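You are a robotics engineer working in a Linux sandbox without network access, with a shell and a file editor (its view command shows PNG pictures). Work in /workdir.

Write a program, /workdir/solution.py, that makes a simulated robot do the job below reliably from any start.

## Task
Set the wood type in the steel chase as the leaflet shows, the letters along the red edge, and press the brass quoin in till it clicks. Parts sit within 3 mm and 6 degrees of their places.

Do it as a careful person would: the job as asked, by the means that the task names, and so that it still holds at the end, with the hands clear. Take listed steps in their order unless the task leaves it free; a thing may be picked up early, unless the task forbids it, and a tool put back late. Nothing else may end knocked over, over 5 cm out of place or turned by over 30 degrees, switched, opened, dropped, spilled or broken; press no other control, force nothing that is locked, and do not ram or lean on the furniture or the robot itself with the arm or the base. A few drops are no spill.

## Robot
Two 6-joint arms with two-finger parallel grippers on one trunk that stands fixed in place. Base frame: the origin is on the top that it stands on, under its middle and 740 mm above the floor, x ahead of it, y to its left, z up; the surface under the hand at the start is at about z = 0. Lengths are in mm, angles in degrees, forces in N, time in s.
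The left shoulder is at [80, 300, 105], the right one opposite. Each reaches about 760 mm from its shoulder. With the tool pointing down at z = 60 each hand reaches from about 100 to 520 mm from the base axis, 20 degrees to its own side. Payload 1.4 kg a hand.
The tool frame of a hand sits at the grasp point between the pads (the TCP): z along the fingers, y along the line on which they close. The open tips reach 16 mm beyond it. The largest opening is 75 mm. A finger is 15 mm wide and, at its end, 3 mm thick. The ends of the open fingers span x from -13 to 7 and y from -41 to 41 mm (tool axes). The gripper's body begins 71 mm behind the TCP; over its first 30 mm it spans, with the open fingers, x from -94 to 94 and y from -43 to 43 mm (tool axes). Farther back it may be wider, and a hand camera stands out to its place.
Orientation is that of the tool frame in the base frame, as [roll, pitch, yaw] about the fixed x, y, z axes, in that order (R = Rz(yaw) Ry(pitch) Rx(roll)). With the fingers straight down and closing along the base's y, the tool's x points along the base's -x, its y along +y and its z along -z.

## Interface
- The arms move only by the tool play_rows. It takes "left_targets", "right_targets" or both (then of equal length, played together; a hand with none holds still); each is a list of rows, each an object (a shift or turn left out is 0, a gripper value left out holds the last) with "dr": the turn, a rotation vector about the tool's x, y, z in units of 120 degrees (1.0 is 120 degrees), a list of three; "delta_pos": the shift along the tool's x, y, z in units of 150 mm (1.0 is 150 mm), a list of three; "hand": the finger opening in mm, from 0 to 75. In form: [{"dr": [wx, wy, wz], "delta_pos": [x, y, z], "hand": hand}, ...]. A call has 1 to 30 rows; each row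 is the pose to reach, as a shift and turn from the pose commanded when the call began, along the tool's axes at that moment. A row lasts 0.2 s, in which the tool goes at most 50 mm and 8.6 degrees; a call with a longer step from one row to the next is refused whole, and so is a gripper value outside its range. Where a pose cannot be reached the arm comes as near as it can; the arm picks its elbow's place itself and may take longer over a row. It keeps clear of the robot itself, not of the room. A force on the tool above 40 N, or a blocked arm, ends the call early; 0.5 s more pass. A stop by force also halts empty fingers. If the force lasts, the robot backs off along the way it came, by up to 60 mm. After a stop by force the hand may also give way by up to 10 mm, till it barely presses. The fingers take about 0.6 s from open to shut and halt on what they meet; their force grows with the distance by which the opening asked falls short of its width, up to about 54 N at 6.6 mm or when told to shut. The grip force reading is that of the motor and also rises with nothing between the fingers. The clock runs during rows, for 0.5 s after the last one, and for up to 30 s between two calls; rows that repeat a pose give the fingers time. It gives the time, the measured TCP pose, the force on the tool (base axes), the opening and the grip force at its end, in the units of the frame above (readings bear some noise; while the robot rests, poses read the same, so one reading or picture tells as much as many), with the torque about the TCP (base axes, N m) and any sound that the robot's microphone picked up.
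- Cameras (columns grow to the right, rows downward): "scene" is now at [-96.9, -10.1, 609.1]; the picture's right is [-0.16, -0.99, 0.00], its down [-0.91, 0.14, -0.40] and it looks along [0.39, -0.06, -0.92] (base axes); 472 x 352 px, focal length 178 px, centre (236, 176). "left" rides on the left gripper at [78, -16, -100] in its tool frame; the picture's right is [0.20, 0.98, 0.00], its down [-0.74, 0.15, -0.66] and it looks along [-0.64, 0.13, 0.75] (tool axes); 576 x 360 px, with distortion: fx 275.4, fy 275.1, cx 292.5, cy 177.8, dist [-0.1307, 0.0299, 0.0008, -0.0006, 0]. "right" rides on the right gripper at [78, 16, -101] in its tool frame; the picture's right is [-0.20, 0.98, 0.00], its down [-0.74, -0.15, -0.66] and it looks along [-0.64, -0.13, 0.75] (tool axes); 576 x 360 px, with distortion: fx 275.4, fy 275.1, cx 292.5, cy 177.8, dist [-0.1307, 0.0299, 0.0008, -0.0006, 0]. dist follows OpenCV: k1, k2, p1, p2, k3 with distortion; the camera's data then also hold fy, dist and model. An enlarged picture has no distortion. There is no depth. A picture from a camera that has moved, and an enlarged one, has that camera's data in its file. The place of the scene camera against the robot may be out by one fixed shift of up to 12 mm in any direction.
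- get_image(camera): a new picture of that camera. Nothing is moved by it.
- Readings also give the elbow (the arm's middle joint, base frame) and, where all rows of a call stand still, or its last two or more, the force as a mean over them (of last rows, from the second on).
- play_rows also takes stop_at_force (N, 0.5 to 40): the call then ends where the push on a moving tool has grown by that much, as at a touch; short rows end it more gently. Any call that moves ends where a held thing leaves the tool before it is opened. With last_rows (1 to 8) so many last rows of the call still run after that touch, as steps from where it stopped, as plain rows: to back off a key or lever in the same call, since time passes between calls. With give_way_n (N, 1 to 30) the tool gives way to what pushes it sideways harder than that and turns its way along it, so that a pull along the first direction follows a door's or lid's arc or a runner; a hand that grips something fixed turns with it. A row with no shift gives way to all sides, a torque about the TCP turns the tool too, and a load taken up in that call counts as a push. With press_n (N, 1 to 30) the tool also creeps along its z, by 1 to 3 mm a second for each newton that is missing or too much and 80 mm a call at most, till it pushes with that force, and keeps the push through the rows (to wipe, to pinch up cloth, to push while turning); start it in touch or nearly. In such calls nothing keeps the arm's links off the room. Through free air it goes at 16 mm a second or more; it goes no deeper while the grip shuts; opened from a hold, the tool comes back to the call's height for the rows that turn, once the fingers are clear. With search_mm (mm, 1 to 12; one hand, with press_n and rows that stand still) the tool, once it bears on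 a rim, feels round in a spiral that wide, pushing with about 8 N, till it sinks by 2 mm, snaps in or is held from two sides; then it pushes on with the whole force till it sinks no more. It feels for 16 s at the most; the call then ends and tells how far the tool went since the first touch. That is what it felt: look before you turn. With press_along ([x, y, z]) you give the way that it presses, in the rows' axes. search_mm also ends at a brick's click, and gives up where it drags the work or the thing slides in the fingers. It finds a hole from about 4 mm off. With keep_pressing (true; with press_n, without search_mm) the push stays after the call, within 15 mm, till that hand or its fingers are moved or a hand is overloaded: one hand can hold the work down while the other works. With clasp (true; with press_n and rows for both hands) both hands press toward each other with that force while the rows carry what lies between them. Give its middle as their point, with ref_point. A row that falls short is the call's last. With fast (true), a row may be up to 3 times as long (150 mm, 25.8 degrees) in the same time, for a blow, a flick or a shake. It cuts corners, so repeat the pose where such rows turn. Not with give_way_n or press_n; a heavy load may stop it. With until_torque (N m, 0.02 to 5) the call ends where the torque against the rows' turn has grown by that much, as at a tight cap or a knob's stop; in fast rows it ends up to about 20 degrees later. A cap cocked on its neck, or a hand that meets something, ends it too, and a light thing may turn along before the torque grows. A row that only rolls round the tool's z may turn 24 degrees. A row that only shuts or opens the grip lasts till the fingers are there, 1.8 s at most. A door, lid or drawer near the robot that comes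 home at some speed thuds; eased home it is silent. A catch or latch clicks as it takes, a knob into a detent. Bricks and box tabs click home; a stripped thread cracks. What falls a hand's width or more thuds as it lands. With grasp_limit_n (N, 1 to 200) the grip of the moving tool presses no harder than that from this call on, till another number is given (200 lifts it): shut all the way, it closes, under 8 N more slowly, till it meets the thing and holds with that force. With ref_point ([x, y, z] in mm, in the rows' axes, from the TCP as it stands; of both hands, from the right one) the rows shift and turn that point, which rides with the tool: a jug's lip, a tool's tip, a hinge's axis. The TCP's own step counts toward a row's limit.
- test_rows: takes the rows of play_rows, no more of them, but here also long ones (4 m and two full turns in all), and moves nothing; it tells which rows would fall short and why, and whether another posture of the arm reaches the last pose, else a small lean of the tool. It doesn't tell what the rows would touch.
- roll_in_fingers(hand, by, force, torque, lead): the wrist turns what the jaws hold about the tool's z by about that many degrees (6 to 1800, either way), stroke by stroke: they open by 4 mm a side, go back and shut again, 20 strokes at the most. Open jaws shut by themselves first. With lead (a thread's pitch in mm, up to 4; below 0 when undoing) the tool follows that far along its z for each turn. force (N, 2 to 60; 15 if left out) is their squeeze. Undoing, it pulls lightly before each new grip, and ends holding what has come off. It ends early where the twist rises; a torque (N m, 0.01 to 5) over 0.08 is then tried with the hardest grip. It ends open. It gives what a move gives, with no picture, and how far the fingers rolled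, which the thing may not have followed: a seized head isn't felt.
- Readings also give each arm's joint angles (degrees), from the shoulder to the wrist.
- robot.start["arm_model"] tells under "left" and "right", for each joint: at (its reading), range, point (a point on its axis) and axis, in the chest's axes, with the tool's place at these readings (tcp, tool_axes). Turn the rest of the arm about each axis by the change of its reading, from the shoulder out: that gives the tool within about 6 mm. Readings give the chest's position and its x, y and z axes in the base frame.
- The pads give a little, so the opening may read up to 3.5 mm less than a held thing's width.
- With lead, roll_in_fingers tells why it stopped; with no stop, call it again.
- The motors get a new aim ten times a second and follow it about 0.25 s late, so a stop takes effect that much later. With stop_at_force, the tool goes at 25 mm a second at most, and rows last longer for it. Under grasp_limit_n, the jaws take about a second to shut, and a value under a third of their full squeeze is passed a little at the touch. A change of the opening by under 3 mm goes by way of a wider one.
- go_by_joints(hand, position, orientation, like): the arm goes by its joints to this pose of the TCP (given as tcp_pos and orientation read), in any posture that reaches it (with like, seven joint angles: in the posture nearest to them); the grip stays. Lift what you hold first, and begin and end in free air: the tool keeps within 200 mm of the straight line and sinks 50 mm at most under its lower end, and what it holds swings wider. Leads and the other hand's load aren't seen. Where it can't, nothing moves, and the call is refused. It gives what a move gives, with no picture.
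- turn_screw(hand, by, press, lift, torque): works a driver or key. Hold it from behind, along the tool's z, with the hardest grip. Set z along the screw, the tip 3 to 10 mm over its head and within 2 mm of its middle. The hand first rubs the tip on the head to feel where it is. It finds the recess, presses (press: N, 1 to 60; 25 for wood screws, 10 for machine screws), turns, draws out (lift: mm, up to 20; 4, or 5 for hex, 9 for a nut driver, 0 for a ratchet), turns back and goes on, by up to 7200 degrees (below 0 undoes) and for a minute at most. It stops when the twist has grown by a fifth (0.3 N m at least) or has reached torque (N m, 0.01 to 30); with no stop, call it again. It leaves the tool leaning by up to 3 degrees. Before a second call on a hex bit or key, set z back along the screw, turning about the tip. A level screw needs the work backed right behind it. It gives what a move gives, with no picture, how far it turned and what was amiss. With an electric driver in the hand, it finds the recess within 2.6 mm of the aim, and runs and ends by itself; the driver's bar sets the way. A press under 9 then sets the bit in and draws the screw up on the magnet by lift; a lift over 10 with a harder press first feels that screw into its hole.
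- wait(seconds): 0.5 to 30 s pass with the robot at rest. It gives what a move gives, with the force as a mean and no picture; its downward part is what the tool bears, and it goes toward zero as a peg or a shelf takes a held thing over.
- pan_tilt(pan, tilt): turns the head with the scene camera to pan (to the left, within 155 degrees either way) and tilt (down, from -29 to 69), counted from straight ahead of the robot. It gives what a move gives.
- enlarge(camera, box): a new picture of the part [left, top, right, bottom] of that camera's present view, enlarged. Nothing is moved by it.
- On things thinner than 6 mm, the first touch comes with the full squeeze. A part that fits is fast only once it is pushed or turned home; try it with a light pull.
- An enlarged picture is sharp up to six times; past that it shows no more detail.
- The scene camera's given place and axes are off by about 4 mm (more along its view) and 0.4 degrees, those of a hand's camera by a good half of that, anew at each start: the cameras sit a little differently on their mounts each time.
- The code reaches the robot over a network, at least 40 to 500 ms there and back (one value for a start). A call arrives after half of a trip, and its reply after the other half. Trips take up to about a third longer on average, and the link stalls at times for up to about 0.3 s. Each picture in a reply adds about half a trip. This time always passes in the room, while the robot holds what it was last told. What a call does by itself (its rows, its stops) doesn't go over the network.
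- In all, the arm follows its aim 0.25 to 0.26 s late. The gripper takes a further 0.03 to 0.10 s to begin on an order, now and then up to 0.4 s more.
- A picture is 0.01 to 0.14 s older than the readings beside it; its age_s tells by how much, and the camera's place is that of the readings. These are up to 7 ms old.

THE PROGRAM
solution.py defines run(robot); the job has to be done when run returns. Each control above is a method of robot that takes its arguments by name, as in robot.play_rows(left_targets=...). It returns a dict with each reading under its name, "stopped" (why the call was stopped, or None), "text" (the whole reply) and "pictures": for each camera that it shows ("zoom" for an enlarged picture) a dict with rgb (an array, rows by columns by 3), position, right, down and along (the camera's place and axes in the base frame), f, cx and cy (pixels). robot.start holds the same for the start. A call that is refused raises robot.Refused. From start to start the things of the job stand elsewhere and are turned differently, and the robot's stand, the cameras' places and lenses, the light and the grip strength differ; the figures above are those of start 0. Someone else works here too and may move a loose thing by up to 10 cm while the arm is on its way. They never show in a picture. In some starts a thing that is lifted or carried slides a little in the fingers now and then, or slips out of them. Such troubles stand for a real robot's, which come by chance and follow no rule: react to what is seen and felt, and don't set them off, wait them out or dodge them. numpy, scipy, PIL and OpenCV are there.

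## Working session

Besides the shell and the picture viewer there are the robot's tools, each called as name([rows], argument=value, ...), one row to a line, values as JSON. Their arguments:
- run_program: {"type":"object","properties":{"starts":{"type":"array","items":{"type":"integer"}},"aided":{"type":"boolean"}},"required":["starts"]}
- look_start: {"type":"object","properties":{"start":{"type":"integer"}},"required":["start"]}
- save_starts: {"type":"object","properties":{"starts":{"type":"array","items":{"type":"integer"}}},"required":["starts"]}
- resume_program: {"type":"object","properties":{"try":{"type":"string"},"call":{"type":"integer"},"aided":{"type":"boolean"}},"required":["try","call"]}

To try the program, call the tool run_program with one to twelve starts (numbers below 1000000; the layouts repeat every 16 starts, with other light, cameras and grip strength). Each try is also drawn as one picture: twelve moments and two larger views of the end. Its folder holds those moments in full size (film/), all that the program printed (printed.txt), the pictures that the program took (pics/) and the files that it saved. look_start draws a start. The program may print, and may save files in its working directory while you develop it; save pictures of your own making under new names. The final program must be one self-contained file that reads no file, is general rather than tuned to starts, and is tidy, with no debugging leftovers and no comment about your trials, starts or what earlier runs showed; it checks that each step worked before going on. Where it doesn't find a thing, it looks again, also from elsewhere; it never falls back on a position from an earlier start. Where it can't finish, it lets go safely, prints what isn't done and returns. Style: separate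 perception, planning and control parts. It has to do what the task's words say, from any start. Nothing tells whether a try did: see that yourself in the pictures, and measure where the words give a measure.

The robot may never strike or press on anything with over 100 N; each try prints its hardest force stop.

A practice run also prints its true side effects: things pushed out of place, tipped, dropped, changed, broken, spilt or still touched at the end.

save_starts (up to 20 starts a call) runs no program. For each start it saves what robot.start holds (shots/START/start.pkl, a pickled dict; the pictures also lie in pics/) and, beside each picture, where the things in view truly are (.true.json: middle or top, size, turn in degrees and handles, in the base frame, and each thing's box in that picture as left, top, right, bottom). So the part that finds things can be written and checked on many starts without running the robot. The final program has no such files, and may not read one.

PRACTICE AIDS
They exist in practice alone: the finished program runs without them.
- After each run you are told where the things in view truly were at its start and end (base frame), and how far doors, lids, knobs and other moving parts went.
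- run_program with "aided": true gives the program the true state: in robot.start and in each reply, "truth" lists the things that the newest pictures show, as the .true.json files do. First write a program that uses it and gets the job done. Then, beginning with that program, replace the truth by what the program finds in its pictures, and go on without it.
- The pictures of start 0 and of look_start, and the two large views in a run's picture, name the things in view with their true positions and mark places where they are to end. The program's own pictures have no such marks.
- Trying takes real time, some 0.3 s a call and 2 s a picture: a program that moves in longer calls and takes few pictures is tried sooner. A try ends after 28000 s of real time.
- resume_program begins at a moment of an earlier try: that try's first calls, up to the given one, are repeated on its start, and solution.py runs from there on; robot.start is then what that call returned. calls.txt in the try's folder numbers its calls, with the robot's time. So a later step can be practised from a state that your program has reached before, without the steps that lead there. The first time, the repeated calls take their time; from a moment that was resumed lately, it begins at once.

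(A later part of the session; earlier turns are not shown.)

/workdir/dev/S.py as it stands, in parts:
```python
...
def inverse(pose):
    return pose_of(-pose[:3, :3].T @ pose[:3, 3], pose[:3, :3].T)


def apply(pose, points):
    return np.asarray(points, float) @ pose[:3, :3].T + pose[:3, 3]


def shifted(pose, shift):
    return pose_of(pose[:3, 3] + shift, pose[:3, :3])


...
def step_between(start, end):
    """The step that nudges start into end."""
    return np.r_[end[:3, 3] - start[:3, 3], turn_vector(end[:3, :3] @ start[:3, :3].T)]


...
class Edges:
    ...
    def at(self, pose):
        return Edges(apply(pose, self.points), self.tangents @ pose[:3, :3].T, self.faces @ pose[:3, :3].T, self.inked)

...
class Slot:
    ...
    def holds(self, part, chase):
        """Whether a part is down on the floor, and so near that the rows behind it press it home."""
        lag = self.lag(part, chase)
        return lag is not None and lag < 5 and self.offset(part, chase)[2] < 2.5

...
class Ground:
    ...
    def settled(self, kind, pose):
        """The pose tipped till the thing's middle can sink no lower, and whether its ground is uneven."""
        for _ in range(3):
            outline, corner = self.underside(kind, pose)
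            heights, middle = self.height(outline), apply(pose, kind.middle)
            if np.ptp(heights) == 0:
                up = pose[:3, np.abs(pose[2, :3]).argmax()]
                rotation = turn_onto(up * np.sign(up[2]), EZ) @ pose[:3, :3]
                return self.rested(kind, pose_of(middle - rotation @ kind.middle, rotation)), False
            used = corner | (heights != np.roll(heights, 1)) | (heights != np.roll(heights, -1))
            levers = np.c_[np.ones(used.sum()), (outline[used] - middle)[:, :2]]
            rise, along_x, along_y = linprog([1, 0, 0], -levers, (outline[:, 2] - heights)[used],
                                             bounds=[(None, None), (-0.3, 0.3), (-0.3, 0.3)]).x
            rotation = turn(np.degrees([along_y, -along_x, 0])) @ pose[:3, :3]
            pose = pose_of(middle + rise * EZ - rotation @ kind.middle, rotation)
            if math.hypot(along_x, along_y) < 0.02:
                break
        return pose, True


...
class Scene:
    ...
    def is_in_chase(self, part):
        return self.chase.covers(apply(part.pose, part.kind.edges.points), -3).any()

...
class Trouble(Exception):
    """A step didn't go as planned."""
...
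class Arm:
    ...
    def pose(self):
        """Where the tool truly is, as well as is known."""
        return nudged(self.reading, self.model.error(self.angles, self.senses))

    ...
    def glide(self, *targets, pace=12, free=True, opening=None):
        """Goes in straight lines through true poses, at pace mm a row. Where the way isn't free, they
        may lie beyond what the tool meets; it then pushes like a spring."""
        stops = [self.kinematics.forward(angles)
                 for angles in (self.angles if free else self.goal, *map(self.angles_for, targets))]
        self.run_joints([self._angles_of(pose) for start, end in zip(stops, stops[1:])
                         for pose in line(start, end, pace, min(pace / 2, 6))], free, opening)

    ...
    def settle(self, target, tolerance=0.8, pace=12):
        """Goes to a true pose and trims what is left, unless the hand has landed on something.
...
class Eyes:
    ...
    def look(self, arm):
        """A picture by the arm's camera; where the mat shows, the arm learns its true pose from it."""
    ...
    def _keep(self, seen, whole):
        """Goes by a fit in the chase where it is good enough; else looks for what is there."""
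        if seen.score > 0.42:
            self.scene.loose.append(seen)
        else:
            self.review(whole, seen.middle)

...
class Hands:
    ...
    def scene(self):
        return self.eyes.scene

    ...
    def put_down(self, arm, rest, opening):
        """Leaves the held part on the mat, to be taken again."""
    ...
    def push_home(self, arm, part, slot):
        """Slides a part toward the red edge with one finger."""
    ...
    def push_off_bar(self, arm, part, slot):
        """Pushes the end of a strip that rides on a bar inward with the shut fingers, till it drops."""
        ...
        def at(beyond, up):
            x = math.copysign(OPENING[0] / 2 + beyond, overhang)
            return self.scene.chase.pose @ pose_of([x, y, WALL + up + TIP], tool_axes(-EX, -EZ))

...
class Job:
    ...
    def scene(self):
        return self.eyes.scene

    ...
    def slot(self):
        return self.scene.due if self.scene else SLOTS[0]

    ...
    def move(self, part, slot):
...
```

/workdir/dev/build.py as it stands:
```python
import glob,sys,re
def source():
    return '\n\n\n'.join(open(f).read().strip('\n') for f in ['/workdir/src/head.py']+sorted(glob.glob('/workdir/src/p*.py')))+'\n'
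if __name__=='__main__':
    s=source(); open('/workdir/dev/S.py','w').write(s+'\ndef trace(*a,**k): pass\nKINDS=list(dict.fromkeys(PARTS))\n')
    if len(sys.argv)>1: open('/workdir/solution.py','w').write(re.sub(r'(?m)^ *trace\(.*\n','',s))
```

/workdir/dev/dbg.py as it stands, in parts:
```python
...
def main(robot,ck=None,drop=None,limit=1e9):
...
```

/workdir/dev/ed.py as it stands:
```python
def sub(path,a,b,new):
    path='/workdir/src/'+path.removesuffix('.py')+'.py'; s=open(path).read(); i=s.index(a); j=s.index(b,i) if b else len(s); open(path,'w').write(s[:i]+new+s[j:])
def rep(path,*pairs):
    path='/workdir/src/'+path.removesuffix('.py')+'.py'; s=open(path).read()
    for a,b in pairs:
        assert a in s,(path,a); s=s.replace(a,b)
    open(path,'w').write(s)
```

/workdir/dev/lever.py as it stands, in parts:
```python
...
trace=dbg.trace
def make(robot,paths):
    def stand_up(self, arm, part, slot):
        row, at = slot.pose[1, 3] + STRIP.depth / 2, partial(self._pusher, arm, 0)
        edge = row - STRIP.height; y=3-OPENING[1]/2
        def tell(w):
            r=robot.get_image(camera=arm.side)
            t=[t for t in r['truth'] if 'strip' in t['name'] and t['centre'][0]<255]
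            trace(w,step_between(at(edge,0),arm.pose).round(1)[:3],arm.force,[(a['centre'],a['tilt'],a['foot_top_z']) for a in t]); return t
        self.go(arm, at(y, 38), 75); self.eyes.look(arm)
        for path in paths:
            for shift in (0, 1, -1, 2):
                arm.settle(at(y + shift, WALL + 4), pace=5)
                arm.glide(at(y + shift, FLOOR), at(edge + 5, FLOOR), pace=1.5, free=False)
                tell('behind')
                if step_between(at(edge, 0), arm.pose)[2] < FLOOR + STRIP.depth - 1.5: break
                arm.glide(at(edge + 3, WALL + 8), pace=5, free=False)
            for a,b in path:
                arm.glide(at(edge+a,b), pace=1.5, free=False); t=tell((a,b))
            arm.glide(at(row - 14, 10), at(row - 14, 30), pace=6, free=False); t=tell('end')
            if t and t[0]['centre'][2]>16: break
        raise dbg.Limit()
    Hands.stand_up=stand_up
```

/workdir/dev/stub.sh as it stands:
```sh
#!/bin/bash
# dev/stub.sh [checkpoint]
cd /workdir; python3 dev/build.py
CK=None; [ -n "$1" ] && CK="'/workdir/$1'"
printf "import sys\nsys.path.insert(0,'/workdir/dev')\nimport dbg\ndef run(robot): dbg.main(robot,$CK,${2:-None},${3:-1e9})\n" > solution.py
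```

resume_program(try="046_start121", call=882, aided=true)

```text
start 121: the program ran to its end; ended at 1163 s after 47 calls; force stops 0; side effects: none; picture: runs/058_start121/film.png
truly, at the start (base frame, mm): letter k block middle [386.0, 108.0, 18.0], turned 18.0 degrees; letter o block middle [228.0, -309.0, 18.0], turned -12.0 degrees; letter o block middle [232.0, 210.0, 18.0], turned 151.0 degrees; letter p block middle [321.0, 319.0, 18.0], turned -96.0 degrees; letter s block middle [143.0, -231.0, 9.0], turned -142.0 degrees; bat block middle [393.0, -335.0, 18.0], turned -171.0 degrees; word block middle [217.0, 355.0, 16.0], turned 34.0 degrees; pumpkin block middle [416.0, -163.0, 18.0], turned 106.0 degrees; spacing strip middle [314.0, 208.0, 15.0], turned -36.0 degrees; spacing strip middle [269.0, -216.0, 15.0], turned -154.0 degrees; spring quoin middle [134.0, 203.0, 14.0], turned -3.0 degrees; type project board middle [315.0, -55.0, 3.0], turned -90.0 degrees; steel chase middle [265.0, -55.0, 12.0], turned -90.0 degrees; type leaflet middle [590.0, -54.0, 133.0], turned -92.0 degrees
truly, at the end (base frame, mm): letter y block middle [297.0, -6.0, 21.0], turned -90.0 degrees; letter k block middle [297.0, -28.0, 21.0], turned -90.0 degrees; letter o block middle [297.0, -49.0, 21.0], turned 90.0 degrees; letter o block middle [297.0, -69.0, 21.0], turned 90.0 degrees; letter p block middle [297.0, -89.0, 21.0], turned -90.0 degrees; letter s block middle [297.0, -107.0, 21.0], turned -90.0 degrees; bat block middle [260.0, -12.0, 21.0], turned -90.0 degrees; word block middle [260.0, -57.0, 21.0], turned -90.0 degrees; pumpkin block middle [260.0, -99.0, 21.0], turned -90.0 degrees; spacing strip middle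 [234.0, -55.0, 13.0], turned -90.0 degrees; spacing strip middle [279.0, -55.0, 18.0], turned -90.0 degrees; spring quoin middle [134.0, 203.0, 14.0], turned -3.0 degrees; steel chase middle [266.0, -55.0, 12.0], turned -90.0 degrees; type project board middle [315.0, -55.0, 3.0], turned -90.0 degrees; type leaflet middle [590.0, -54.0, 133.0], turned -92.0 degrees
limit
calls 910 cpu 1 MB 121
```

```bash
cd /workdir; grep -v "seed\|settle" $(ls -d runs/0* | tail -1)/trace.txt | cut -c1-150
```

```text
[882] step 10 strip None 1 
[885] look left (array([-0.1, -0.2,  0.1]), True) 
[887] behind [ 0.1 -3.3  7.3] [-1.1  1.   0.9] [([236.0, -55.0, 13.0], 90, [9.0, 17.0])] 
[888] (5, 7) [ 0.7 -2.9  7.2] [-0.8  0.  -0.5] [([236.0, -55.0, 13.0], 89, [9.0, 17.0])] 
[889] (5, 9) [ 0.8 -2.7  8.4] [-2.2 -1.1 -1.3] [([236.0, -55.0, 14.0], 85, [9.0, 18.0])] 
[890] (5, 11) [ 0.8 -2.1  9.4] [-0.9 -0.2 -1.2] [([236.0, -55.0, 13.0], 90, [9.0, 17.0])] 
[891] (5, 13) [ 2.6 -1.5 12.2] [-0.9 -0.2 -0.9] [([236.0, -55.0, 13.0], 90, [9.0, 17.0])] 
[892] (5, 15) [ 3.3 -1.7 14.1] [-1.  0.  0.] [([236.0, -55.0, 13.0], 90, [9.0, 17.0])] 
[893] (7, 16) [ 5.1 -1.4 16.2] [-0.4  0.8 -0.8] [([236.0, -55.0, 13.0], 90, [9.0, 17.0])] 
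[894] (12, 15) [10.1 -3.4 16.1] [-1.1  2.6 -0.5] [([236.0, -55.0, 13.0], 90, [9.0, 17.0])] 
[895] end [ 5.9  0.9 27.4] [ 0.2  0.4 -1.2] [([235.0, -55.0, 13.0], 90, [9.0, 17.0])] 
[901] behind [-0.1 -2.4  7.6] [-1.4  2.3  0.2] [([236.0, -55.0, 13.0], 90, [9.0, 17.0])] 
[902] (9, 5) [ 1.3 -2.1  6.2] [-2.1  1.5 -0.3] [([236.0, -55.0, 13.0], 90, [9.0, 17.0])] 
[903] (9, 8) [ 1.5 -2.1  7.4] [-1.8  1.2 -0.6] [([236.0, -55.0, 14.0], 86, [9.0, 18.0])] 
[904] (9, 10) [ 1.6 -2.2  9.1] [-2.8  0.1 -0.9] [([236.0, -55.0, 15.0], 81, [9.0, 20.0])] 
[905] (9, 12) [ 1.3 -2.1 10.9] [-0.4  0.  -1.7] [([235.0, -55.0, 15.0], 75, [9.0, 22.0])] 
[906] (9, 14) [ 1.7 -2.4 12.6] [-2.2  1.   0.4] [([235.0, -55.0, 16.0], 72, [9.0, 22.0])] 
[907] (9, 16) [ 2.  -1.9 13.2] [-1.8 -0.4 -0.7] [([235.0, -55.0, 16.0], 72, [9.0, 23.0])] 
[908] (12, 16) [ 2.3 -1.9 13.4] [-3.   0.4  0.6] [([236.0, -55.0, 16.0], 71, [9.0, 23.0])] 
[909] (16, 14) [13.6 -3.2 16. ] [-0.9  0.2  0.2] [([236.0, -54.0, 13.0], 90, [9.0, 17.0])] 
[910] end [ 6.2 -0.6 29.8] [ 0.  -0.5 -0.1] [([234.0, -55.0, 13.0], 90, [9.0, 17.0])] 
```

```bash
cd /workdir; cat > solution.py <<'E'
import sys
sys.path.insert(0,'/workdir/dev')
import dbg, lever
def run(robot):
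    lever.make(robot,[[(9,3),(9,12),(9,17),(9,20),(10,22),(12,24),(15,24),(18,22),(18,14)],[(13,3),(13,12),(13,15),(13,17),(13,19),(14,21),(16,22),(18,22),(18,14)]])
    dbg.main(robot,'/workdir/runs/046_start121/ck/882.pkl',None,1e9)
E
```

```text
(no output)
```

resume_program(try="046_start121", call=882, aided=true)

```text
start 121: the program ran to its end; ended at 1180 s after 59 calls; force stops 0; side effects: none; picture: runs/059_start121/film.png
truly, at the start (base frame, mm): letter k block middle [386.0, 108.0, 18.0], turned 18.0 degrees; letter o block middle [228.0, -309.0, 18.0], turned -12.0 degrees; letter o block middle [232.0, 210.0, 18.0], turned 151.0 degrees; letter p block middle [321.0, 319.0, 18.0], turned -96.0 degrees; letter s block middle [143.0, -231.0, 9.0], turned -142.0 degrees; bat block middle [393.0, -335.0, 18.0], turned -171.0 degrees; word block middle [217.0, 355.0, 16.0], turned 34.0 degrees; pumpkin block middle [416.0, -163.0, 18.0], turned 106.0 degrees; spacing strip middle [314.0, 208.0, 15.0], turned -36.0 degrees; spacing strip middle [269.0, -216.0, 15.0], turned -154.0 degrees; spring quoin middle [134.0, 203.0, 14.0], turned -3.0 degrees; type project board middle [315.0, -55.0, 3.0], turned -90.0 degrees; steel chase middle [265.0, -55.0, 12.0], turned -90.0 degrees; type leaflet middle [590.0, -54.0, 133.0], turned -92.0 degrees
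truly, at the end (base frame, mm): letter y block middle [297.0, -6.0, 21.0], turned -90.0 degrees; letter k block middle [297.0, -28.0, 21.0], turned -90.0 degrees; letter o block middle [297.0, -49.0, 21.0], turned 90.0 degrees; letter o block middle [297.0, -69.0, 21.0], turned 90.0 degrees; letter p block middle [297.0, -89.0, 21.0], turned -90.0 degrees; letter s block middle [297.0, -107.0, 21.0], turned -90.0 degrees; bat block middle [260.0, -12.0, 21.0], turned -90.0 degrees; word block middle [260.0, -57.0, 21.0], turned -90.0 degrees; pumpkin block middle [260.0, -99.0, 21.0], turned -90.0 degrees; spacing strip middle [233.0, -54.0, 13.0], turned -90.0 degrees; spacing strip middle [279.0, -55.0, 18.0], turned -90.0 degrees; spring quoin middle [134.0, 203.0, 14.0], turned -3.0 degrees; steel chase middle [266.0, -55.0, 12.0], turned -90.0 degrees; type project board middle [315.0, -55.0, 3.0], turned -90.0 degrees; type leaflet middle [590.0, -54.0, 133.0], turned -92.0 degrees
limit
calls 918 cpu 1 MB 121
```

```bash
cd /workdir; grep -v "seed\|settle" $(ls -d runs/0* | tail -1)/trace.txt | cut -c1-150
```

```text
[882] step 10 strip None 1 
[885] look left (array([-0.1, -0.2,  0.1]), True) 
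[889] behind [ 0.5 -1.6  6.9] [-0.8  1.   1.2] [([236.0, -55.0, 13.0], 90, [9.0, 17.0])] 
[890] (9, 3) [ 0.9 -1.8  6.3] [-3.4  0.6  0.8] [([236.0, -55.0, 13.0], 90, [9.0, 17.0])] 
[891] (9, 12) [ 1.6 -1.2 12.6] [-1.8  0.2 -0.7] [([235.0, -55.0, 14.0], 79, [9.0, 20.0])] 
[892] (9, 17) [ 5.5 -1.  16.7] [-1.1  0.4  0.1] [([236.0, -55.0, 13.0], 90, [9.0, 17.0])] 
[893] (9, 20) [ 5.6 -1.4 20.1] [ 0.   0.2 -1. ] [([236.0, -55.0, 13.0], 90, [9.0, 17.0])] 
[894] (10, 22) [ 7.1 -1.2 21.3] [-0.5  1.1 -0.8] [([236.0, -55.0, 13.0], 90, [9.0, 17.0])] 
[895] (12, 24) [ 8.8 -0.9 23.7] [-0.5  2.2 -0.6] [([236.0, -55.0, 13.0], 90, [9.0, 17.0])] 
[896] (15, 24) [11.3 -0.3 24. ] [-1.   2.   0.4] [([236.0, -55.0, 13.0], 90, [9.0, 17.0])] 
[897] (18, 22) [16.9 -3.1 23.2] [-1.1  0.8  0.6] [([236.0, -55.0, 13.0], 90, [9.0, 17.0])] 
[898] (18, 14) [16.6 -0.9 11.7] [0.2 0.4 1.1] [([236.0, -55.0, 13.0], 90, [9.0, 17.0])] 
[899] end [ 4.9  1.1 29.1] [-1.   0.5 -1.3] [([233.0, -55.0, 13.0], 90, [9.0, 17.0])] 
[902] behind [-1.3 -2.  10.8] [-1.5  1.3  3.1] [([233.0, -54.0, 13.0], 90, [9.0, 17.0])] 
[908] behind [ 0.2 -1.9  7.2] [-2.   1.1  1.6] [([236.0, -54.0, 13.0], 90, [9.0, 17.0])] 
[909] (13, 3) [ 1.5 -2.1  5.8] [-3.5  2.3  0.6] [([236.0, -54.0, 13.0], 90, [9.0, 17.0])] 
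[910] (13, 12) [ 2.2 -2.  12.7] [-2.   1.5 -0.2] [([236.0, -54.0, 16.0], 69, [9.0, 23.0])] 
[911] (13, 15) [ 7.   0.3 14.8] [-0.8 -0.5 -1. ] [([236.0, -54.0, 13.0], 90, [9.0, 17.0])] 
[912] (13, 17) [ 9.5 -0.8 17.2] [-0.2  0.5 -0.8] [([236.0, -54.0, 13.0], 90, [9.0, 17.0])] 
[913] (13, 19) [10.3 -2.3 19. ] [ 0.   0.6 -0.8] [([236.0, -54.0, 13.0], 90, [9.0, 17.0])] 
[914] (14, 21) [11.4 -1.9 21.8] [ 0.  -0.1 -2. ] [([236.0, -54.0, 13.0], 90, [9.0, 17.0])] 
[915] (16, 22) [12.5 -1.6 21.7] [-0.6  1.1 -0.5] [([236.0, -54.0, 13.0], 90, [9.0, 17.0])] 
[916] (18, 22) [15.  -0.4 22.4] [-0.8  1.5 -0.3] [([236.0, -54.0, 13.0], 90, [9.0, 17.0])] 
[917] (18, 14) [16.1 -0.9 13.2] [-0.6  0.3  0.9] [([236.0, -54.0, 13.0], 90, [9.0, 17.0])] 
[918] end [ 5.2  0.7 27.6] [-0.5  0.8 -0.9] [([233.0, -54.0, 13.0], 90, [9.0, 17.0])] 
```

```bash
cd /workdir; python3 - <<'E'
s=open('dev/lever.py').read()
a=s.index('            for a,b in path:'); b=s.index('            arm.glide(at(row - 14, 10)')
s=s[:a]+'''            for pace,pts in path:
                arm.glide(*[at(edge+a,b) for a,b in pts], pace=pace, free=False); t=tell((pace,pts[-1]))
'''+s[b:]
s=s.replace("arm.glide(at(row - 14, 10), at(row - 14, 30), pace=6, free=False)","arm.glide(at(row - 14, 22), at(row - 14, 30), pace=6, free=False)")
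open('dev/lever.py','w').write(s)
E
cat > solution.py <<'E'
import sys
sys.path.insert(0,'/workdir/dev')
import dbg, lever
def run(robot):
    lever.make(robot,[
     [(3,[(9,4)]),(6,[(9,14),(12,19)]),(3,[(16,20)])],
     [(3,[(9,4)]),(12,[(9,14),(14,19),(18,19)])],
     [(3,[(14,4)]),(10,[(14,14),(18,20)])],
     [(3,[(7,4)]),(2,[(7,13)]),(3,[(7,7)]),(3,[(14,7)])],
     [(3,[(12,4)]),(3,[(12,11)]),(2,[(14,7)]),(2,[(18,7)]),(2,[(18,12)])],
     [(3,[(20,4)]),(4,[(20,12)]),(4,[(20,17)])],
     ])
    dbg.main(robot,'/workdir/runs/046_start121/ck/882.pkl',None,1e9)
E
```

```text
(no output)
```

resume_program(try="046_start121", call=882, aided=true)

```text
start 121: the program ran to its end; ended at 1212 s after 87 calls; force stops 0; side effects: none; picture: runs/060_start121/film.png
truly, at the start (base frame, mm): letter k block middle [386.0, 108.0, 18.0], turned 18.0 degrees; letter o block middle [228.0, -309.0, 18.0], turned -12.0 degrees; letter o block middle [232.0, 210.0, 18.0], turned 151.0 degrees; letter p block middle [321.0, 319.0, 18.0], turned -96.0 degrees; letter s block middle [143.0, -231.0, 9.0], turned -142.0 degrees; bat block middle [393.0, -335.0, 18.0], turned -171.0 degrees; word block middle [217.0, 355.0, 16.0], turned 34.0 degrees; pumpkin block middle [416.0, -163.0, 18.0], turned 106.0 degrees; spacing strip middle [314.0, 208.0, 15.0], turned -36.0 degrees; spacing strip middle [269.0, -216.0, 15.0], turned -154.0 degrees; spring quoin middle [134.0, 203.0, 14.0], turned -3.0 degrees; type project board middle [315.0, -55.0, 3.0], turned -90.0 degrees; steel chase middle [265.0, -55.0, 12.0], turned -90.0 degrees; type leaflet middle [590.0, -54.0, 133.0], turned -92.0 degrees
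truly, at the end (base frame, mm): letter y block middle [298.0, -6.0, 21.0], turned -90.0 degrees; letter k block middle [298.0, -28.0, 21.0], turned -90.0 degrees; letter o block middle [298.0, -49.0, 21.0], turned 90.0 degrees; letter o block middle [298.0, -69.0, 21.0], turned 90.0 degrees; letter p block middle [297.0, -89.0, 21.0], turned -90.0 degrees; letter s block middle [297.0, -107.0, 21.0], turned -90.0 degrees; bat block middle [261.0, -12.0, 21.0], turned -90.0 degrees; word block middle [261.0, -57.0, 21.0], turned -90.0 degrees; pumpkin block middle [260.0, -99.0, 21.0], turned -90.0 degrees; spacing strip middle [237.0, -54.0, 13.0], turned -90.0 degrees; spacing strip middle [280.0, -55.0, 18.0], turned -90.0 degrees; spring quoin middle [134.0, 203.0, 14.0], turned -3.0 degrees; steel chase middle [267.0, -55.0, 12.0], turned -90.0 degrees; type project board middle [315.0, -55.0, 3.0], turned -90.0 degrees; type leaflet middle [590.0, -54.0, 133.0], turned -92.0 degrees
limit
calls 938 cpu 1 MB 121
```

```bash
cd /workdir; grep -v "seed\|settle" $(ls -d runs/0* | tail -1)/trace.txt | cut -c1-150
```

```text
[882] step 10 strip None 1 
[885] look left (array([-0. , -0.3,  0.1]), True) 
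[887] behind [ 0.3 -2.7  6.8] [-0.7  2.9  1.8] [([236.0, -55.0, 13.0], 90, [9.0, 17.0])] 
[888] (3, (9, 4)) [ 1.1 -2.4  6.3] [-3.6  1.4  1.4] [([236.0, -55.0, 13.0], 90, [9.0, 17.0])] 
[889] (6, (12, 19)) [ 2.2 -2.1 13.9] [-3.   1.4 -0.4] [([235.0, -55.0, 17.0], 67, [9.0, 24.0])] 
[890] (3, (16, 20)) [14.  -0.4 19. ] [-0.8  2.1  0.2] [([236.0, -55.0, 13.0], 90, [9.0, 17.0])] 
[891] end [ 4.9  0.9 26.6] [-0.6 -0.1 -0.9] [([236.0, -55.0, 13.0], 90, [9.0, 17.0])] 
[893] behind [ 0.  -1.1  7.1] [-1.2  1.   2.1] [([236.0, -55.0, 13.0], 90, [9.0, 17.0])] 
[894] (3, (9, 4)) [ 1.1 -0.9  6.1] [-2.4  2.2  0.6] [([236.0, -55.0, 13.0], 90, [9.0, 17.0])] 
[895] (12, (18, 19)) [ 4.1 -1.8 15.4] [-3.6  2.6  0.5] [([236.0, -55.0, 16.0], 63, [9.0, 24.0])] 
[896] end [ 4.9  1.1 27.4] [-0.6  0.6 -0.6] [([236.0, -55.0, 13.0], 90, [9.0, 17.0])] 
[902] behind [ 0.6 -2.4  6.9] [-2.5  1.9  1.2] [([236.0, -55.0, 13.0], 90, [9.0, 17.0])] 
[903] (3, (14, 4)) [ 1.9 -2.5  5.2] [-3.7  0.8  1.3] [([236.0, -55.0, 13.0], 90, [9.0, 17.0])] 
[904] (10, (18, 20)) [ 5.5 -1.3 16.7] [-2.7  2.4  1.1] [([236.0, -55.0, 17.0], 53, [8.0, 26.0])] 
[905] end [ 5.   1.3 25.6] [-0.7 -0.3 -1.8] [([236.0, -54.0, 13.0], 90, [9.0, 17.0])] 
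[911] behind [0.8 0.5 6.8] [-1.9 -0.9  2. ] [([236.0, -54.0, 13.0], 90, [9.0, 17.0])] 
[912] (3, (7, 4)) [1.1 0.3 6.2] [-4.1  2.4  0.5] [([236.0, -54.0, 13.0], 90, [9.0, 17.0])] 
[913] (2, (7, 13)) [1.3 0.4 8.7] [-1.9 -0.3 -0.8] [([236.0, -54.0, 14.0], 82, [9.0, 20.0])] 
[914] (3, (7, 7)) [1.6 0.9 5.8] [-0.9 -1.4  3.5] [([236.0, -54.0, 13.0], 90, [9.0, 17.0])] 
[915] (3, (14, 7)) [2.  0.3 5.3] [-3.1  0.8  0.2] [([236.0, -54.0, 13.0], 90, [9.0, 17.0])] 
[916] end [ 4.7  1.9 26. ] [ 0.9  1.1 -1.1] [([236.0, -54.0, 13.0], 90, [9.0, 17.0])] 
[922] behind [ 0.6 -0.3  6.9] [-1.7  1.8  2.3] [([236.0, -54.0, 13.0], 90, [9.0, 17.0])] 
[923] (3, (12, 4)) [ 1.8 -0.4  5.7] [-3.4  0.8  1. ] [([236.0, -54.0, 13.0], 90, [9.0, 17.0])] 
[924] (3, (12, 11)) [ 1.8 -0.4 11.6] [-1.9  2.1 -0.3] [([236.0, -54.0, 16.0], 72, [9.0, 22.0])] 
[925] (2, (14, 7)) [ 2.3 -0.4  5.2] [-2.3  0.5  2. ] [([236.0, -54.0, 13.0], 90, [9.0, 17.0])] 
[926] (2, (18, 7)) [ 2.6 -0.8  4.6] [-3.9  1.5  0.8] [([236.0, -54.0, 13.0], 90, [9.0, 17.0])] 
[927] (2, (18, 12)) [ 2.9 -0.6  6.3] [-4.  -0.3 -1. ] [([236.0, -54.0, 14.0], 85, [9.0, 19.0])] 
[928] end [ 5.   1.9 24.9] [0.  0.1 0. ] [([236.0, -54.0, 13.0], 90, [9.0, 17.0])] 
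[934] behind [ 1.  -0.9  6.9] [-2.   1.3  2.1] [([236.0, -54.0, 13.0], 90, [9.0, 17.0])] 
[935] (3, (20, 4)) [ 2.9 -1.6  4.7] [-4.6  1.4  1. ] [([237.0, -54.0, 13.0], 90, [9.0, 17.0])] 
[936] (4, (20, 12)) [ 3.7 -1.8 13. ] [-3.4  1.8  0.3] [([236.0, -54.0, 17.0], 64, [10.0, 25.0])] 
[937] (4, (20, 17)) [ 4.  -1.7 13.1] [-2.3 -0.8  0.4] [([236.0, -54.0, 17.0], 63, [9.0, 25.0])] 
[938] end [ 4.   2.2 24.8] [-0.4 -1.   0. ] [([237.0, -54.0, 13.0], 90, [9.0, 17.0])] 
```

```bash
cd /workdir; python3 - <<'E'
s=open('dev/lever.py').read()
s=s.replace("arm.glide(at(row - 14, 22), at(row - 14, 30), pace=6, free=False)","arm.glide(at(row - 14, 32), pace=6, free=False)")
open('dev/lever.py','w').write(s)
E
cat > solution.py <<'E'
import sys
sys.path.insert(0,'/workdir/dev')
import dbg, lever
def run(robot):
    lever.make(robot,[
     [(3,[(16,4)]),(10,[(16,14),(20,23),(24,26)]),(5,[(24,20)])],
     [(3,[(20,4)]),(10,[(20,14),(22,24),(26,28)]),(5,[(24,20)])],
     [(3,[(20,4)]),(4,[(20,20)]),(3,[(21,23)]),(3,[(22,26)]),(3,[(23,29)]),(5,[(24,20)])],
     [(3,[(25,4)]),(20,[(25,26)]),(5,[(25,20)])],
     ])
    dbg.main(robot,'/workdir/runs/046_start121/ck/882.pkl',None,1e9)
E
```

```text
(no output)
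```

resume_program(try="046_start121", call=882, aided=true)

```text
start 121: the program ran to its end; ended at 1170 s after 50 calls; force stops 0; side effects: none; picture: runs/061_start121/film.png
truly, at the start (base frame, mm): letter k block middle [386.0, 108.0, 18.0], turned 18.0 degrees; letter o block middle [228.0, -309.0, 18.0], turned -12.0 degrees; letter o block middle [232.0, 210.0, 18.0], turned 151.0 degrees; letter p block middle [321.0, 319.0, 18.0], turned -96.0 degrees; letter s block middle [143.0, -231.0, 9.0], turned -142.0 degrees; bat block middle [393.0, -335.0, 18.0], turned -171.0 degrees; word block middle [217.0, 355.0, 16.0], turned 34.0 degrees; pumpkin block middle [416.0, -163.0, 18.0], turned 106.0 degrees; spacing strip middle [314.0, 208.0, 15.0], turned -36.0 degrees; spacing strip middle [269.0, -216.0, 15.0], turned -154.0 degrees; spring quoin middle [134.0, 203.0, 14.0], turned -3.0 degrees; type project board middle [315.0, -55.0, 3.0], turned -90.0 degrees; steel chase middle [265.0, -55.0, 12.0], turned -90.0 degrees; type leaflet middle [590.0, -54.0, 133.0], turned -92.0 degrees
truly, at the end (base frame, mm): letter y block middle [297.0, -6.0, 21.0], turned -90.0 degrees; letter k block middle [297.0, -28.0, 21.0], turned -90.0 degrees; letter o block middle [297.0, -49.0, 21.0], turned 90.0 degrees; letter o block middle [297.0, -69.0, 21.0], turned 90.0 degrees; letter p block middle [297.0, -89.0, 21.0], turned -90.0 degrees; letter s block middle [297.0, -107.0, 21.0], turned -90.0 degrees; bat block middle [260.0, -12.0, 21.0], turned -90.0 degrees; word block middle [260.0, -57.0, 21.0], turned -90.0 degrees; pumpkin block middle [260.0, -99.0, 21.0], turned -90.0 degrees; spacing strip middle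 [241.0, -55.0, 18.0], turned -90.0 degrees; spacing strip middle [279.0, -55.0, 18.0], turned -90.0 degrees; spring quoin middle [134.0, 203.0, 14.0], turned -3.0 degrees; steel chase middle [266.0, -55.0, 12.0], turned -90.0 degrees; type project board middle [315.0, -55.0, 3.0], turned -90.0 degrees; type leaflet middle [590.0, -54.0, 133.0], turned -92.0 degrees
limit
calls 914 cpu 0 MB 121
```

```bash
cd /workdir; grep -v "seed\|settle" $(ls -d runs/0* | tail -1)/trace.txt | cut -c1-150
```

```text
[882] step 10 strip None 1 
[885] look left (array([-0.1, -0.2,  0.1]), True) 
[891] behind [ 0.4 -1.4  6.8] [-2.9  1.8  1.5] [([236.0, -55.0, 13.0], 90, [9.0, 17.0])] 
[892] (3, (16, 4)) [ 2.4 -2.   4.8] [-3.7  0.6  0.7] [([236.0, -55.0, 13.0], 90, [9.0, 17.0])] 
[893] (10, (24, 26)) [21.5 -1.  25.5] [-0.8  1.5 -0.4] [([236.0, -55.0, 13.0], 90, [9.0, 17.0])] 
[894] (5, (24, 20)) [22.2 -2.3 23.5] [-0.6 -2.7  6.2] [([236.0, -55.0, 13.0], 90, [9.0, 17.0])] 
[895] end [ 5.2  1.3 28.5] [ 0.8 -2.3 -0.2] [([235.0, -55.0, 13.0], 90, [9.0, 17.0])] 
[897] behind [ 0.2 -1.9  7.1] [-2.4  2.3  0.5] [([236.0, -55.0, 13.0], 90, [9.0, 17.0])] 
[898] (3, (20, 4)) [ 2.7 -2.1  4.8] [-5.   1.4  0.3] [([236.0, -55.0, 13.0], 90, [9.0, 17.0])] 
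[899] (10, (26, 28)) [22.   0.5 25.8] [-0.1  1.  -0.9] [([235.0, -55.0, 13.0], 90, [9.0, 17.0])] 
[900] (5, (24, 20)) [23.1 -1.5 23.8] [-0.1 -2.2  4. ] [([235.0, -55.0, 13.0], 90, [9.0, 17.0])] 
[901] end [ 3.6  0.1 28.2] [ 0.4 -1.2  0. ] [([234.0, -55.0, 13.0], 90, [9.0, 17.0])] 
[907] behind [ 0.4 -0.3  7. ] [-1.8  2.   0.5] [([236.0, -55.0, 13.0], 90, [9.0, 17.0])] 
[908] (3, (20, 4)) [ 2.5 -0.8  4.6] [-5.   1.5  1.9] [([236.0, -55.0, 13.0], 90, [9.0, 17.0])] 
[909] (4, (20, 20)) [ 5.  -0.3 14.9] [-2.7 -0.1  1.2] [([236.0, -55.0, 16.0], 64, [9.0, 24.0])] 
[910] (3, (21, 23)) [13.   0.1 21.1] [-1.3 -0.8  0.8] [([239.0, -55.0, 18.0], 16, [9.0, 28.0])] 
[911] (3, (22, 26)) [19.5 -0.3 24.1] [-0.2  0.8  0.1] [([241.0, -55.0, 18.0], 0, [9.0, 27.0])] 
[912] (3, (23, 29)) [21.8 -1.9 29.3] [-0.9  1.9 -0.2] [([241.0, -55.0, 18.0], 0, [9.0, 27.0])] 
[913] (5, (24, 20)) [22.2 -1.5 23.6] [-0.8 -0.6  5. ] [([241.0, -55.0, 18.0], 0, [9.0, 27.0])] 
[914] end [ 6.7  1.6 28.5] [ 0.4 -0.4 -0.6] [([241.0, -55.0, 18.0], 0, [9.0, 27.0])] 
```

```bash
cd /workdir; python3 - <<'E'
s=open('dev/lever.py').read()
s=s.replace("            if t and t[0]['centre'][2]>16: break\n","""            for _ in range(3):
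                if t and t[0]['centre'][2]>16:
                    arm.settle(at(edge+15,27)); arm.glide(at(edge+15,16),at(edge-2,14),at(edge-2,28),pace=3,free=False); t=tell('knock')
""")
s=s.replace("t=tell((pace,pts[-1]))","trace('   ',pts[-1],step_between(at(edge,0),arm.pose).round(1)[:3],arm.force)").replace("tell('behind')","trace('   behind',step_between(at(edge,0),arm.pose).round(1)[:3])")
open('dev/lever.py','w').write(s)
E
cat > solution.py <<'E'
import sys
sys.path.insert(0,'/workdir/dev')
import dbg, lever
def run(robot):
    A=[(3,[(20,4)]),(4,[(20,20)]),(3,[(21,23)]),(3,[(22,26)])]
    B=[(3,[(20,4),(20,20),(22,25)])]
    C=[(3,[(25,4)]),(3,[(25,18)]),(2,[(25,21)]),(2,[(25,24)])]
    D=[(3,[(20,4)]),(3,[(20,16)]),(2,[(21,18)]),(2,[(22,20)]),(2,[(23,22)]),(2,[(24,24)])]
    lever.make(robot,[A,B,C,D]*3)
    dbg.main(robot,'/workdir/runs/046_start121/ck/882.pkl',None,1e9)
E
```

```text
(no output)
```

resume_program(try="046_start121", call=882, aided=true)

```text
start 121: the program ran to its end; ended at 1361 s after 162 calls; force stops 0; side effects: none; picture: runs/062_start121/film.png
truly, at the start (base frame, mm): letter k block middle [386.0, 108.0, 18.0], turned 18.0 degrees; letter o block middle [228.0, -309.0, 18.0], turned -12.0 degrees; letter o block middle [232.0, 210.0, 18.0], turned 151.0 degrees; letter p block middle [321.0, 319.0, 18.0], turned -96.0 degrees; letter s block middle [143.0, -231.0, 9.0], turned -142.0 degrees; bat block middle [393.0, -335.0, 18.0], turned -171.0 degrees; word block middle [217.0, 355.0, 16.0], turned 34.0 degrees; pumpkin block middle [416.0, -163.0, 18.0], turned 106.0 degrees; spacing strip middle [314.0, 208.0, 15.0], turned -36.0 degrees; spacing strip middle [269.0, -216.0, 15.0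], turned -154.0 degrees; spring quoin middle [134.0, 203.0, 14.0], turned -3.0 degrees; type project board middle [315.0, -55.0, 3.0], turned -90.0 degrees; steel chase middle [265.0, -55.0, 12.0], turned -90.0 degrees; type leaflet middle [590.0, -54.0, 133.0], turned -92.0 degrees
truly, at the end (base frame, mm): letter y block middle [298.0, -6.0, 21.0], turned -90.0 degrees; letter k block middle [298.0, -28.0, 21.0], turned -90.0 degrees; letter o block middle [298.0, -49.0, 21.0], turned 90.0 degrees; letter o block middle [298.0, -69.0, 21.0], turned 90.0 degrees; letter p block middle [298.0, -88.0, 21.0], turned -90.0 degrees; letter s block middle [298.0, -107.0, 21.0], turned -90.0 degrees; bat block middle [261.0, -12.0, 21.0], turned -90.0 degrees; word block middle [261.0, -57.0, 21.0], turned -90.0 degrees; pumpkin block middle [261.0, -99.0, 21.0], turned -90.0 degrees; spacing strip middle [236.0, -54.0, 13.0], turned -90.0 degrees; spacing strip middle [280.0, -55.0, 18.0], turned -90.0 degrees; spring quoin middle [134.0, 203.0, 14.0], turned -3.0 degrees; steel chase middle [268.0, -55.0, 12.0], turned -90.0 degrees; type project board middle [316.0, -55.0, 3.0], turned -90.0 degrees; type leaflet middle [590.0, -54.0, 133.0], turned -92.0 degrees
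limit
calls 1027 cpu 1 MB 121
```

```bash
cd /workdir; grep -v "seed\|settle" $(ls -d runs/0* | tail -1)/trace.txt | cut -d']' -f2- | sed 's/  */ /g; s/\.0\b//g' | awk '/end|knock/{print s" => "$0; s=""; next}{sub(/\] \[.*/,"]"); s=s$0}' | cut -c1-300
```

```text
 step 10 strip None 1  look left (array([-0.1, -0.2, 0.1]), True)  behind [ 0.3 -1.1 6.8]  (20, 4) [ 2.4 -1.7 4.8] (20, 20) [ 7.7 -0.5 18.3] (21, 23) [16.8 0.3 23.5] (22, 26) [19.8 -1.4 28.8] =>  end [ 4.9 2.4 29.8] [ 0. -0.8 0.2] [([236, -55, 13], 90, [9, 17])] 
 behind [ 0.2 -2.8 7.2]  (22, 25) [18.9 0.4 23.2] =>  end [ 4.9 2. 29.5] [ 0.8 -1.8 -0.5] [([236, -55, 13], 90, [9, 17])] 
 behind [ 0.4 -1.1 7.1]  (25, 4) [ 3.3 -2.1 5.2] (25, 18) [ 6.2 -1.7 15.2] (25, 21) [19.2 1.6 22.3] (25, 24) [19.2 1.5 22.5] =>  end [ 4.7 1.8 30.9] [ 1.2 -1.5 0.2] [([241, -54, 18], 0, [9, 27])] 
 =>  knock [-0.4 -0.4 30. ] [-0.5 -0.2 -0.1] [([235, -54, 13], 90, [9, 17])] 
 behind [ 0.6 -1.7 7.3]  (20, 4) [ 3. -2.5 4.7] (20, 16) [ 3.3 -1.8 12. ] (21, 18) [ 5. -1.6 14.7] (22, 20) [ 9.1 -0.9 18.9] (23, 22) [17.8 0.4 22.1] (24, 24) [19.3 -0.8 23.3] =>  end [ 5.5 2. 31.2] [ 0.6 -1.7 0.3] [([241, -54, 18], 0, [9, 27])] 
 =>  knock [ 0.2 1.3 26.5] [-0.2 -0.1 -0.2] [([236, -54, 13], 90, [9, 17])] 
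 behind [ 0.8 -1. 7.1]  (20, 4) [ 3. -1.5 4.7] (20, 20) [ 5.8 -0.6 15.7] (21, 23) [16.3 1.5 22.3] (22, 26) [18.6 -0.7 26.8] =>  end [ 6.1 1.5 30.6] [ 1.5 -1.7 -0.1] [([240, -54, 18], 15, [9, 28])] 
 =>  knock [-1.6 1.1 26.5] [ 0.8 0.6 -0.8] [([235, -54, 13], 90, [9, 17])] 
 behind [ 0.9 -2.2 7.2]  (22, 25) [18.5 -0.3 22.2] =>  end [ 5.2 0.2 29.9] [ 1.2 -1.3 0.5] [([236, -54, 13], 90, [9, 17])] 
 behind [ 0.6 -1.5 7.6]  (25, 4) [ 3.5 -2.3 5. ] (25, 18) [ 6.1 -2.4 15.3] (25, 21) [19.5 0.9 22.2] (25, 24) [19.7 0.8 22.5] =>  end [ 5.6 1.5 31.4] [ 1. -2.6 0.2] [([242, -54, 18], 0, [9, 27])] 
 =>  knock [-2.1 1.9 26.9] [ 0.1 0.5 -0.6] [([237, -54, 13], 90, [9, 17])] 
 behind [ 1.2 -2.8 7.2]  (20, 4) [ 3.4 -3.1 4.7] (20, 16) [ 3.7 -3.1 11. ] (21, 18) [ 4.6 -2.4 12.6] (22, 20) [19.2 2.5 17.6] (23, 22) [19.8 1.9 18.2] (24, 24) [19.9 2. 20.2] =>  end [ 6.2 -0.2 30.8] [ 0.9 -2. 0.2] [([236, -54, 13], 90, [9, 17])] 
 behind [ 1.3 -2. 7.2]  (20, 4) [ 3.6 -2.5 4.8] (20, 20) [14.5 2. 17.2] (21, 23) [18.6 -1.3 20. ] (22, 26) [19.7 -2.1 24.2] =>  end [ 5.8 0.2 30.3] [ 1. -0.2 0.8] [([237, -54, 13], 90, [9, 17])] 
 behind [ 1.1 -0.7 7.4]  (22, 25) [17.8 -0.2 24.1] =>  end [ 5.3 0.7 29.5] [ 1.7 -2.3 -0.1] [([237, -54, 13], 90, [9, 17])] 
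 behind [ 1.2 -1.8 7.4]  (25, 4) [ 3.8 -2.5 4.6] (25, 18) [ 5.9 -0.3 13.9] (25, 21) [11.2 0.3 19.1] (25, 24) [18.9 2. 22.7] =>  end [ 5.3 2.9 30.3] [ 0.8 -1.3 0.1] [([240, -54, 18], 14, [9, 28])] 
 =>  knock [-0.7 2.6 25.4] [ 0. 0. -0.3] [([237, -54, 13], 90, [9, 17])] 
 behind [ 1.4 -2.4 7.3]  (20, 4) [ 3.8 -2.4 4.7] (20, 16) [ 4.8 -1.6 12.6] (21, 18) [16.6 1.9 17.4] (22, 20) [18.7 2. 18.3] (23, 22) [20.1 0.3 19.8] (24, 24) [20.2 0.4 21.4] =>  end [ 5.9 1.1 29.1] [ 0.5 -1.4 -0.3] [([236, -54, 13], 90, [9, 17])] 
```

```bash
cd /workdir; python3 - <<'E'
import sys; sys.path.insert(0,'dev')
from ed import rep, sub
sub('p9_hands','    def stand_up(self','    def push_off_bar(self','''    def stand_up(self, arm, part, slot):
        """Pinches a strip that lies flat against the row before it, and levers it up there with one finger."""
        at, edge = partial(self._pusher, arm, 0), slot.pose[1, 3] + STRIP.depth / 2 - STRIP.height
        y = max(apply(inverse(self.scene.chase.pose), part.corners)[:, 1].min() - 5, 3 - OPENING[1] / 2)
        self.go(arm, at(y, 38), 75)
        self.eyes.look(arm)
        for shift in (0, 1, -1, 2):     # a finger that finds no room behind the strip drags it to the row
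            arm.settle(at(y + shift, WALL + 4), pace=5)
            arm.glide(at(y + shift, FLOOR), at(edge + 5, FLOOR), pace=1.5, free=False)
            trace('behind', step_between(at(edge, 0), arm.pose).round(1), arm.force)
            if step_between(at(edge, FLOOR), arm.pose)[2] < STRIP.depth - 1.5:
                break
            arm.glide(at(edge + 3, WALL + 8), pace=5, free=False)
        else:
            raise Trouble("no finger gets behind the strip")
        for up, pace in ((4, 3), (18, 3), (21, 2), (24, 2)):
            arm.glide(at(edge + 25, up), pace=pace, free=False)
            trace('lever', up, step_between(at(edge, 0), arm.pose).round(1), arm.force)
        arm.glide(at(edge + 4, 38), pace=6, free=False)
        part.pose = self.scene.chase.pose @ shifted(slot.pose, -4 * EY)
        self.push_home(arm, part, slot)

''')
rep('pa_job',('''        elif arm.held:
            self.hands.put_down(arm, move.rest, move.grasp.opening)

    def put_away''','''        elif arm.held:
            self.is_check_due = self.count > 0 and self.scene.is_in_chase(part)
            self.hands.put_down(arm, move.rest, move.grasp.opening)

    def put_away'''),
('''            strays = [other for other in scene.loose if other is not part and scene.is_in_chase(other)]
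''','''            is_blocked = part.kind is QUOIN and pushes > 0      # it comes out, to show what is under it
            strays = [other for other in scene.loose if (other is not part or is_blocked) and scene.is_in_chase(other)]
'''),('self.checks[self.count] <= 3','self.checks[self.count] <= 6'))
E
dev/stub.sh runs/051_start123/ck/740.pkl None 1050
```

```text
(no output)
```

resume_program(try="051_start123", call=740)

```text
start 123: the program ran to its end; ended at 1205 s after 6 calls; force stops 0; side effects: none; picture: runs/063_start123/film.png
truly, at the start (base frame, mm): letter y block middle [436.0, -162.0, 18.0], turned -166.0 degrees; letter k block middle [178.0, 23.0, 18.0], turned -37.0 degrees; letter o block middle [450.0, -58.0, 18.0], turned 107.0 degrees; letter o block middle [169.0, -167.0, 18.0], turned 145.0 degrees; letter p block middle [386.0, 128.0, 18.0], turned 155.0 degrees; bat block middle [95.0, -157.0, 12.0], turned 150.0 degrees; word block middle [324.0, 62.0, 18.0], turned 102.0 degrees; pumpkin block middle [312.0, -461.0, 18.0], turned 173.0 degrees; spacing strip middle [336.0, 237.0, 15.0], turned 76.0 degrees; spacing strip middle [357.0, -259.0, 15.0], turned -5.0 degrees; spring quoin middle [169.0, 243.0, 16.0], turned -142.0 degrees; type project board middle [315.0, -105.0, 3.0], turned -90.0 degrees; steel chase middle [265.0, -105.0, 12.0], turned -90.0 degrees; type leaflet middle [592.0, -116.0, 133.0], turned -90.0 degrees
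truly, at the end (base frame, mm): letter y block middle [298.0, -57.0, 21.0], turned -90.0 degrees; letter k block middle [298.0, -79.0, 21.0], turned -90.0 degrees; letter o block middle [298.0, -120.0, 21.0], turned 90.0 degrees; letter o block middle [298.0, -100.0, 21.0], turned -90.0 degrees; letter p block middle [298.0, -139.0, 21.0], turned -90.0 degrees; letter s block middle [298.0, -157.0, 21.0], turned -90.0 degrees; bat block middle [261.0, -63.0, 21.0], turned -90.0 degrees; word block middle [261.0, -108.0, 21.0], turned -90.0 degrees; pumpkin block middle [261.0, -150.0, 21.0], turned -90.0 degrees; spacing strip middle [237.0, -106.0, 13.0], turned -90.0 degrees; spacing strip middle [280.0, -105.0, 18.0], turned 90.0 degrees; spring quoin middle [219.0, -110.0, 28.0], turned -90.0 degrees; steel chase middle [267.0, -105.0, 12.0], turned -90.0 degrees; type project board middle [315.0, -105.0, 3.0], turned -90.0 degrees; type leaflet middle [592.0, -116.0, 133.0], turned -90.0 degrees
Not sure to be done: the quoin was pressed down, but no click was heard.
calls 746 cpu 0 MB 123
```

```bash
cd /workdir; grep -v "seed\|settle\|look \|chase 0\|fit_held\|press " $(ls -d runs/0* | tail -1)/trace.txt | cut -c1-140 | head -70
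```

```text
[744] row #2
[744]    level/amiss 0.31 [ 0.   1.8  0.  -0.  -0.   0. ] 0.19 [ 1.4  1.6  7.  -0.  -0.  -0.2] 
[744]    in row quoin 0.31 [ 0.   1.8  0.  -0.  -0.   0. ] 
```

```bash
cd /workdir; python3 - <<'E'
import sys; sys.path.insert(0,'dev')
from ed import rep, sub
rep('p8_eyes',("if seen.score < 0.3 or not slot.holds(seen, scene.chase):","if seen.score < (0.5 if part.kind is QUOIN else 0.3) or not slot.holds(seen, scene.chase):"),
('''    def _keep(self, seen, whole):
        """Goes by a fit in the chase where it is good enough; else looks for what is there."""
        if seen.score > 0.42:''','''    def _keep(self, seen, whole):
        """Goes by a fit in the chase where it is good enough; else looks for what is there."""
        if seen.score > 0.42:'''))
E
dev/stub.sh runs/051_start123/ck/740.pkl None 1050
```

```text
(no output)
```

resume_program(try="051_start123", call=740)

```text
start 123: the program ran to its end; ended at 1436 s after 135 calls; force stops 0; side effects: none; picture: runs/064_start123/film.png
truly, at the start (base frame, mm): letter y block middle [436.0, -162.0, 18.0], turned -166.0 degrees; letter k block middle [178.0, 23.0, 18.0], turned -37.0 degrees; letter o block middle [450.0, -58.0, 18.0], turned 107.0 degrees; letter o block middle [169.0, -167.0, 18.0], turned 145.0 degrees; letter p block middle [386.0, 128.0, 18.0], turned 155.0 degrees; bat block middle [95.0, -157.0, 12.0], turned 150.0 degrees; word block middle [324.0, 62.0, 18.0], turned 102.0 degrees; pumpkin block middle [312.0, -461.0, 18.0], turned 173.0 degrees; spacing strip middle [336.0, 237.0, 15.0], turned 76.0 degrees; spacing strip middle [357.0, -259.0, 15.0], turned -5.0 degrees; spring quoin middle [169.0, 243.0, 16.0], turned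 -142.0 degrees; type project board middle [315.0, -105.0, 3.0], turned -90.0 degrees; steel chase middle [265.0, -105.0, 12.0], turned -90.0 degrees; type leaflet middle [592.0, -116.0, 133.0], turned -90.0 degrees
truly, at the end (base frame, mm): letter y block middle [298.0, -57.0, 21.0], turned -90.0 degrees; letter k block middle [298.0, -79.0, 21.0], turned -90.0 degrees; letter o block middle [298.0, -120.0, 21.0], turned 90.0 degrees; letter o block middle [298.0, -100.0, 21.0], turned -90.0 degrees; letter p block middle [298.0, -139.0, 21.0], turned -90.0 degrees; letter s block middle [298.0, -157.0, 21.0], turned -90.0 degrees; bat block middle [261.0, -63.0, 21.0], turned -90.0 degrees; word block middle [261.0, -108.0, 21.0], turned -90.0 degrees; pumpkin block middle [261.0, -150.0, 21.0], turned -90.0 degrees; spacing strip middle [242.0, -105.0, 18.0], turned -90.0 degrees; spacing strip middle [280.0, -105.0, 18.0], turned 90.0 degrees; spring quoin middle [230.0, -105.0, 19.0], turned 90.0 degrees; steel chase middle [268.0, -105.0, 12.0], turned -90.0 degrees; type project board middle [316.0, -105.0, 3.0], turned -90.0 degrees; type leaflet middle [592.0, -116.0, 133.0], turned -90.0 degrees
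The forme is set, and the quoin has clicked.
calls 875 cpu 18 MB 171
```

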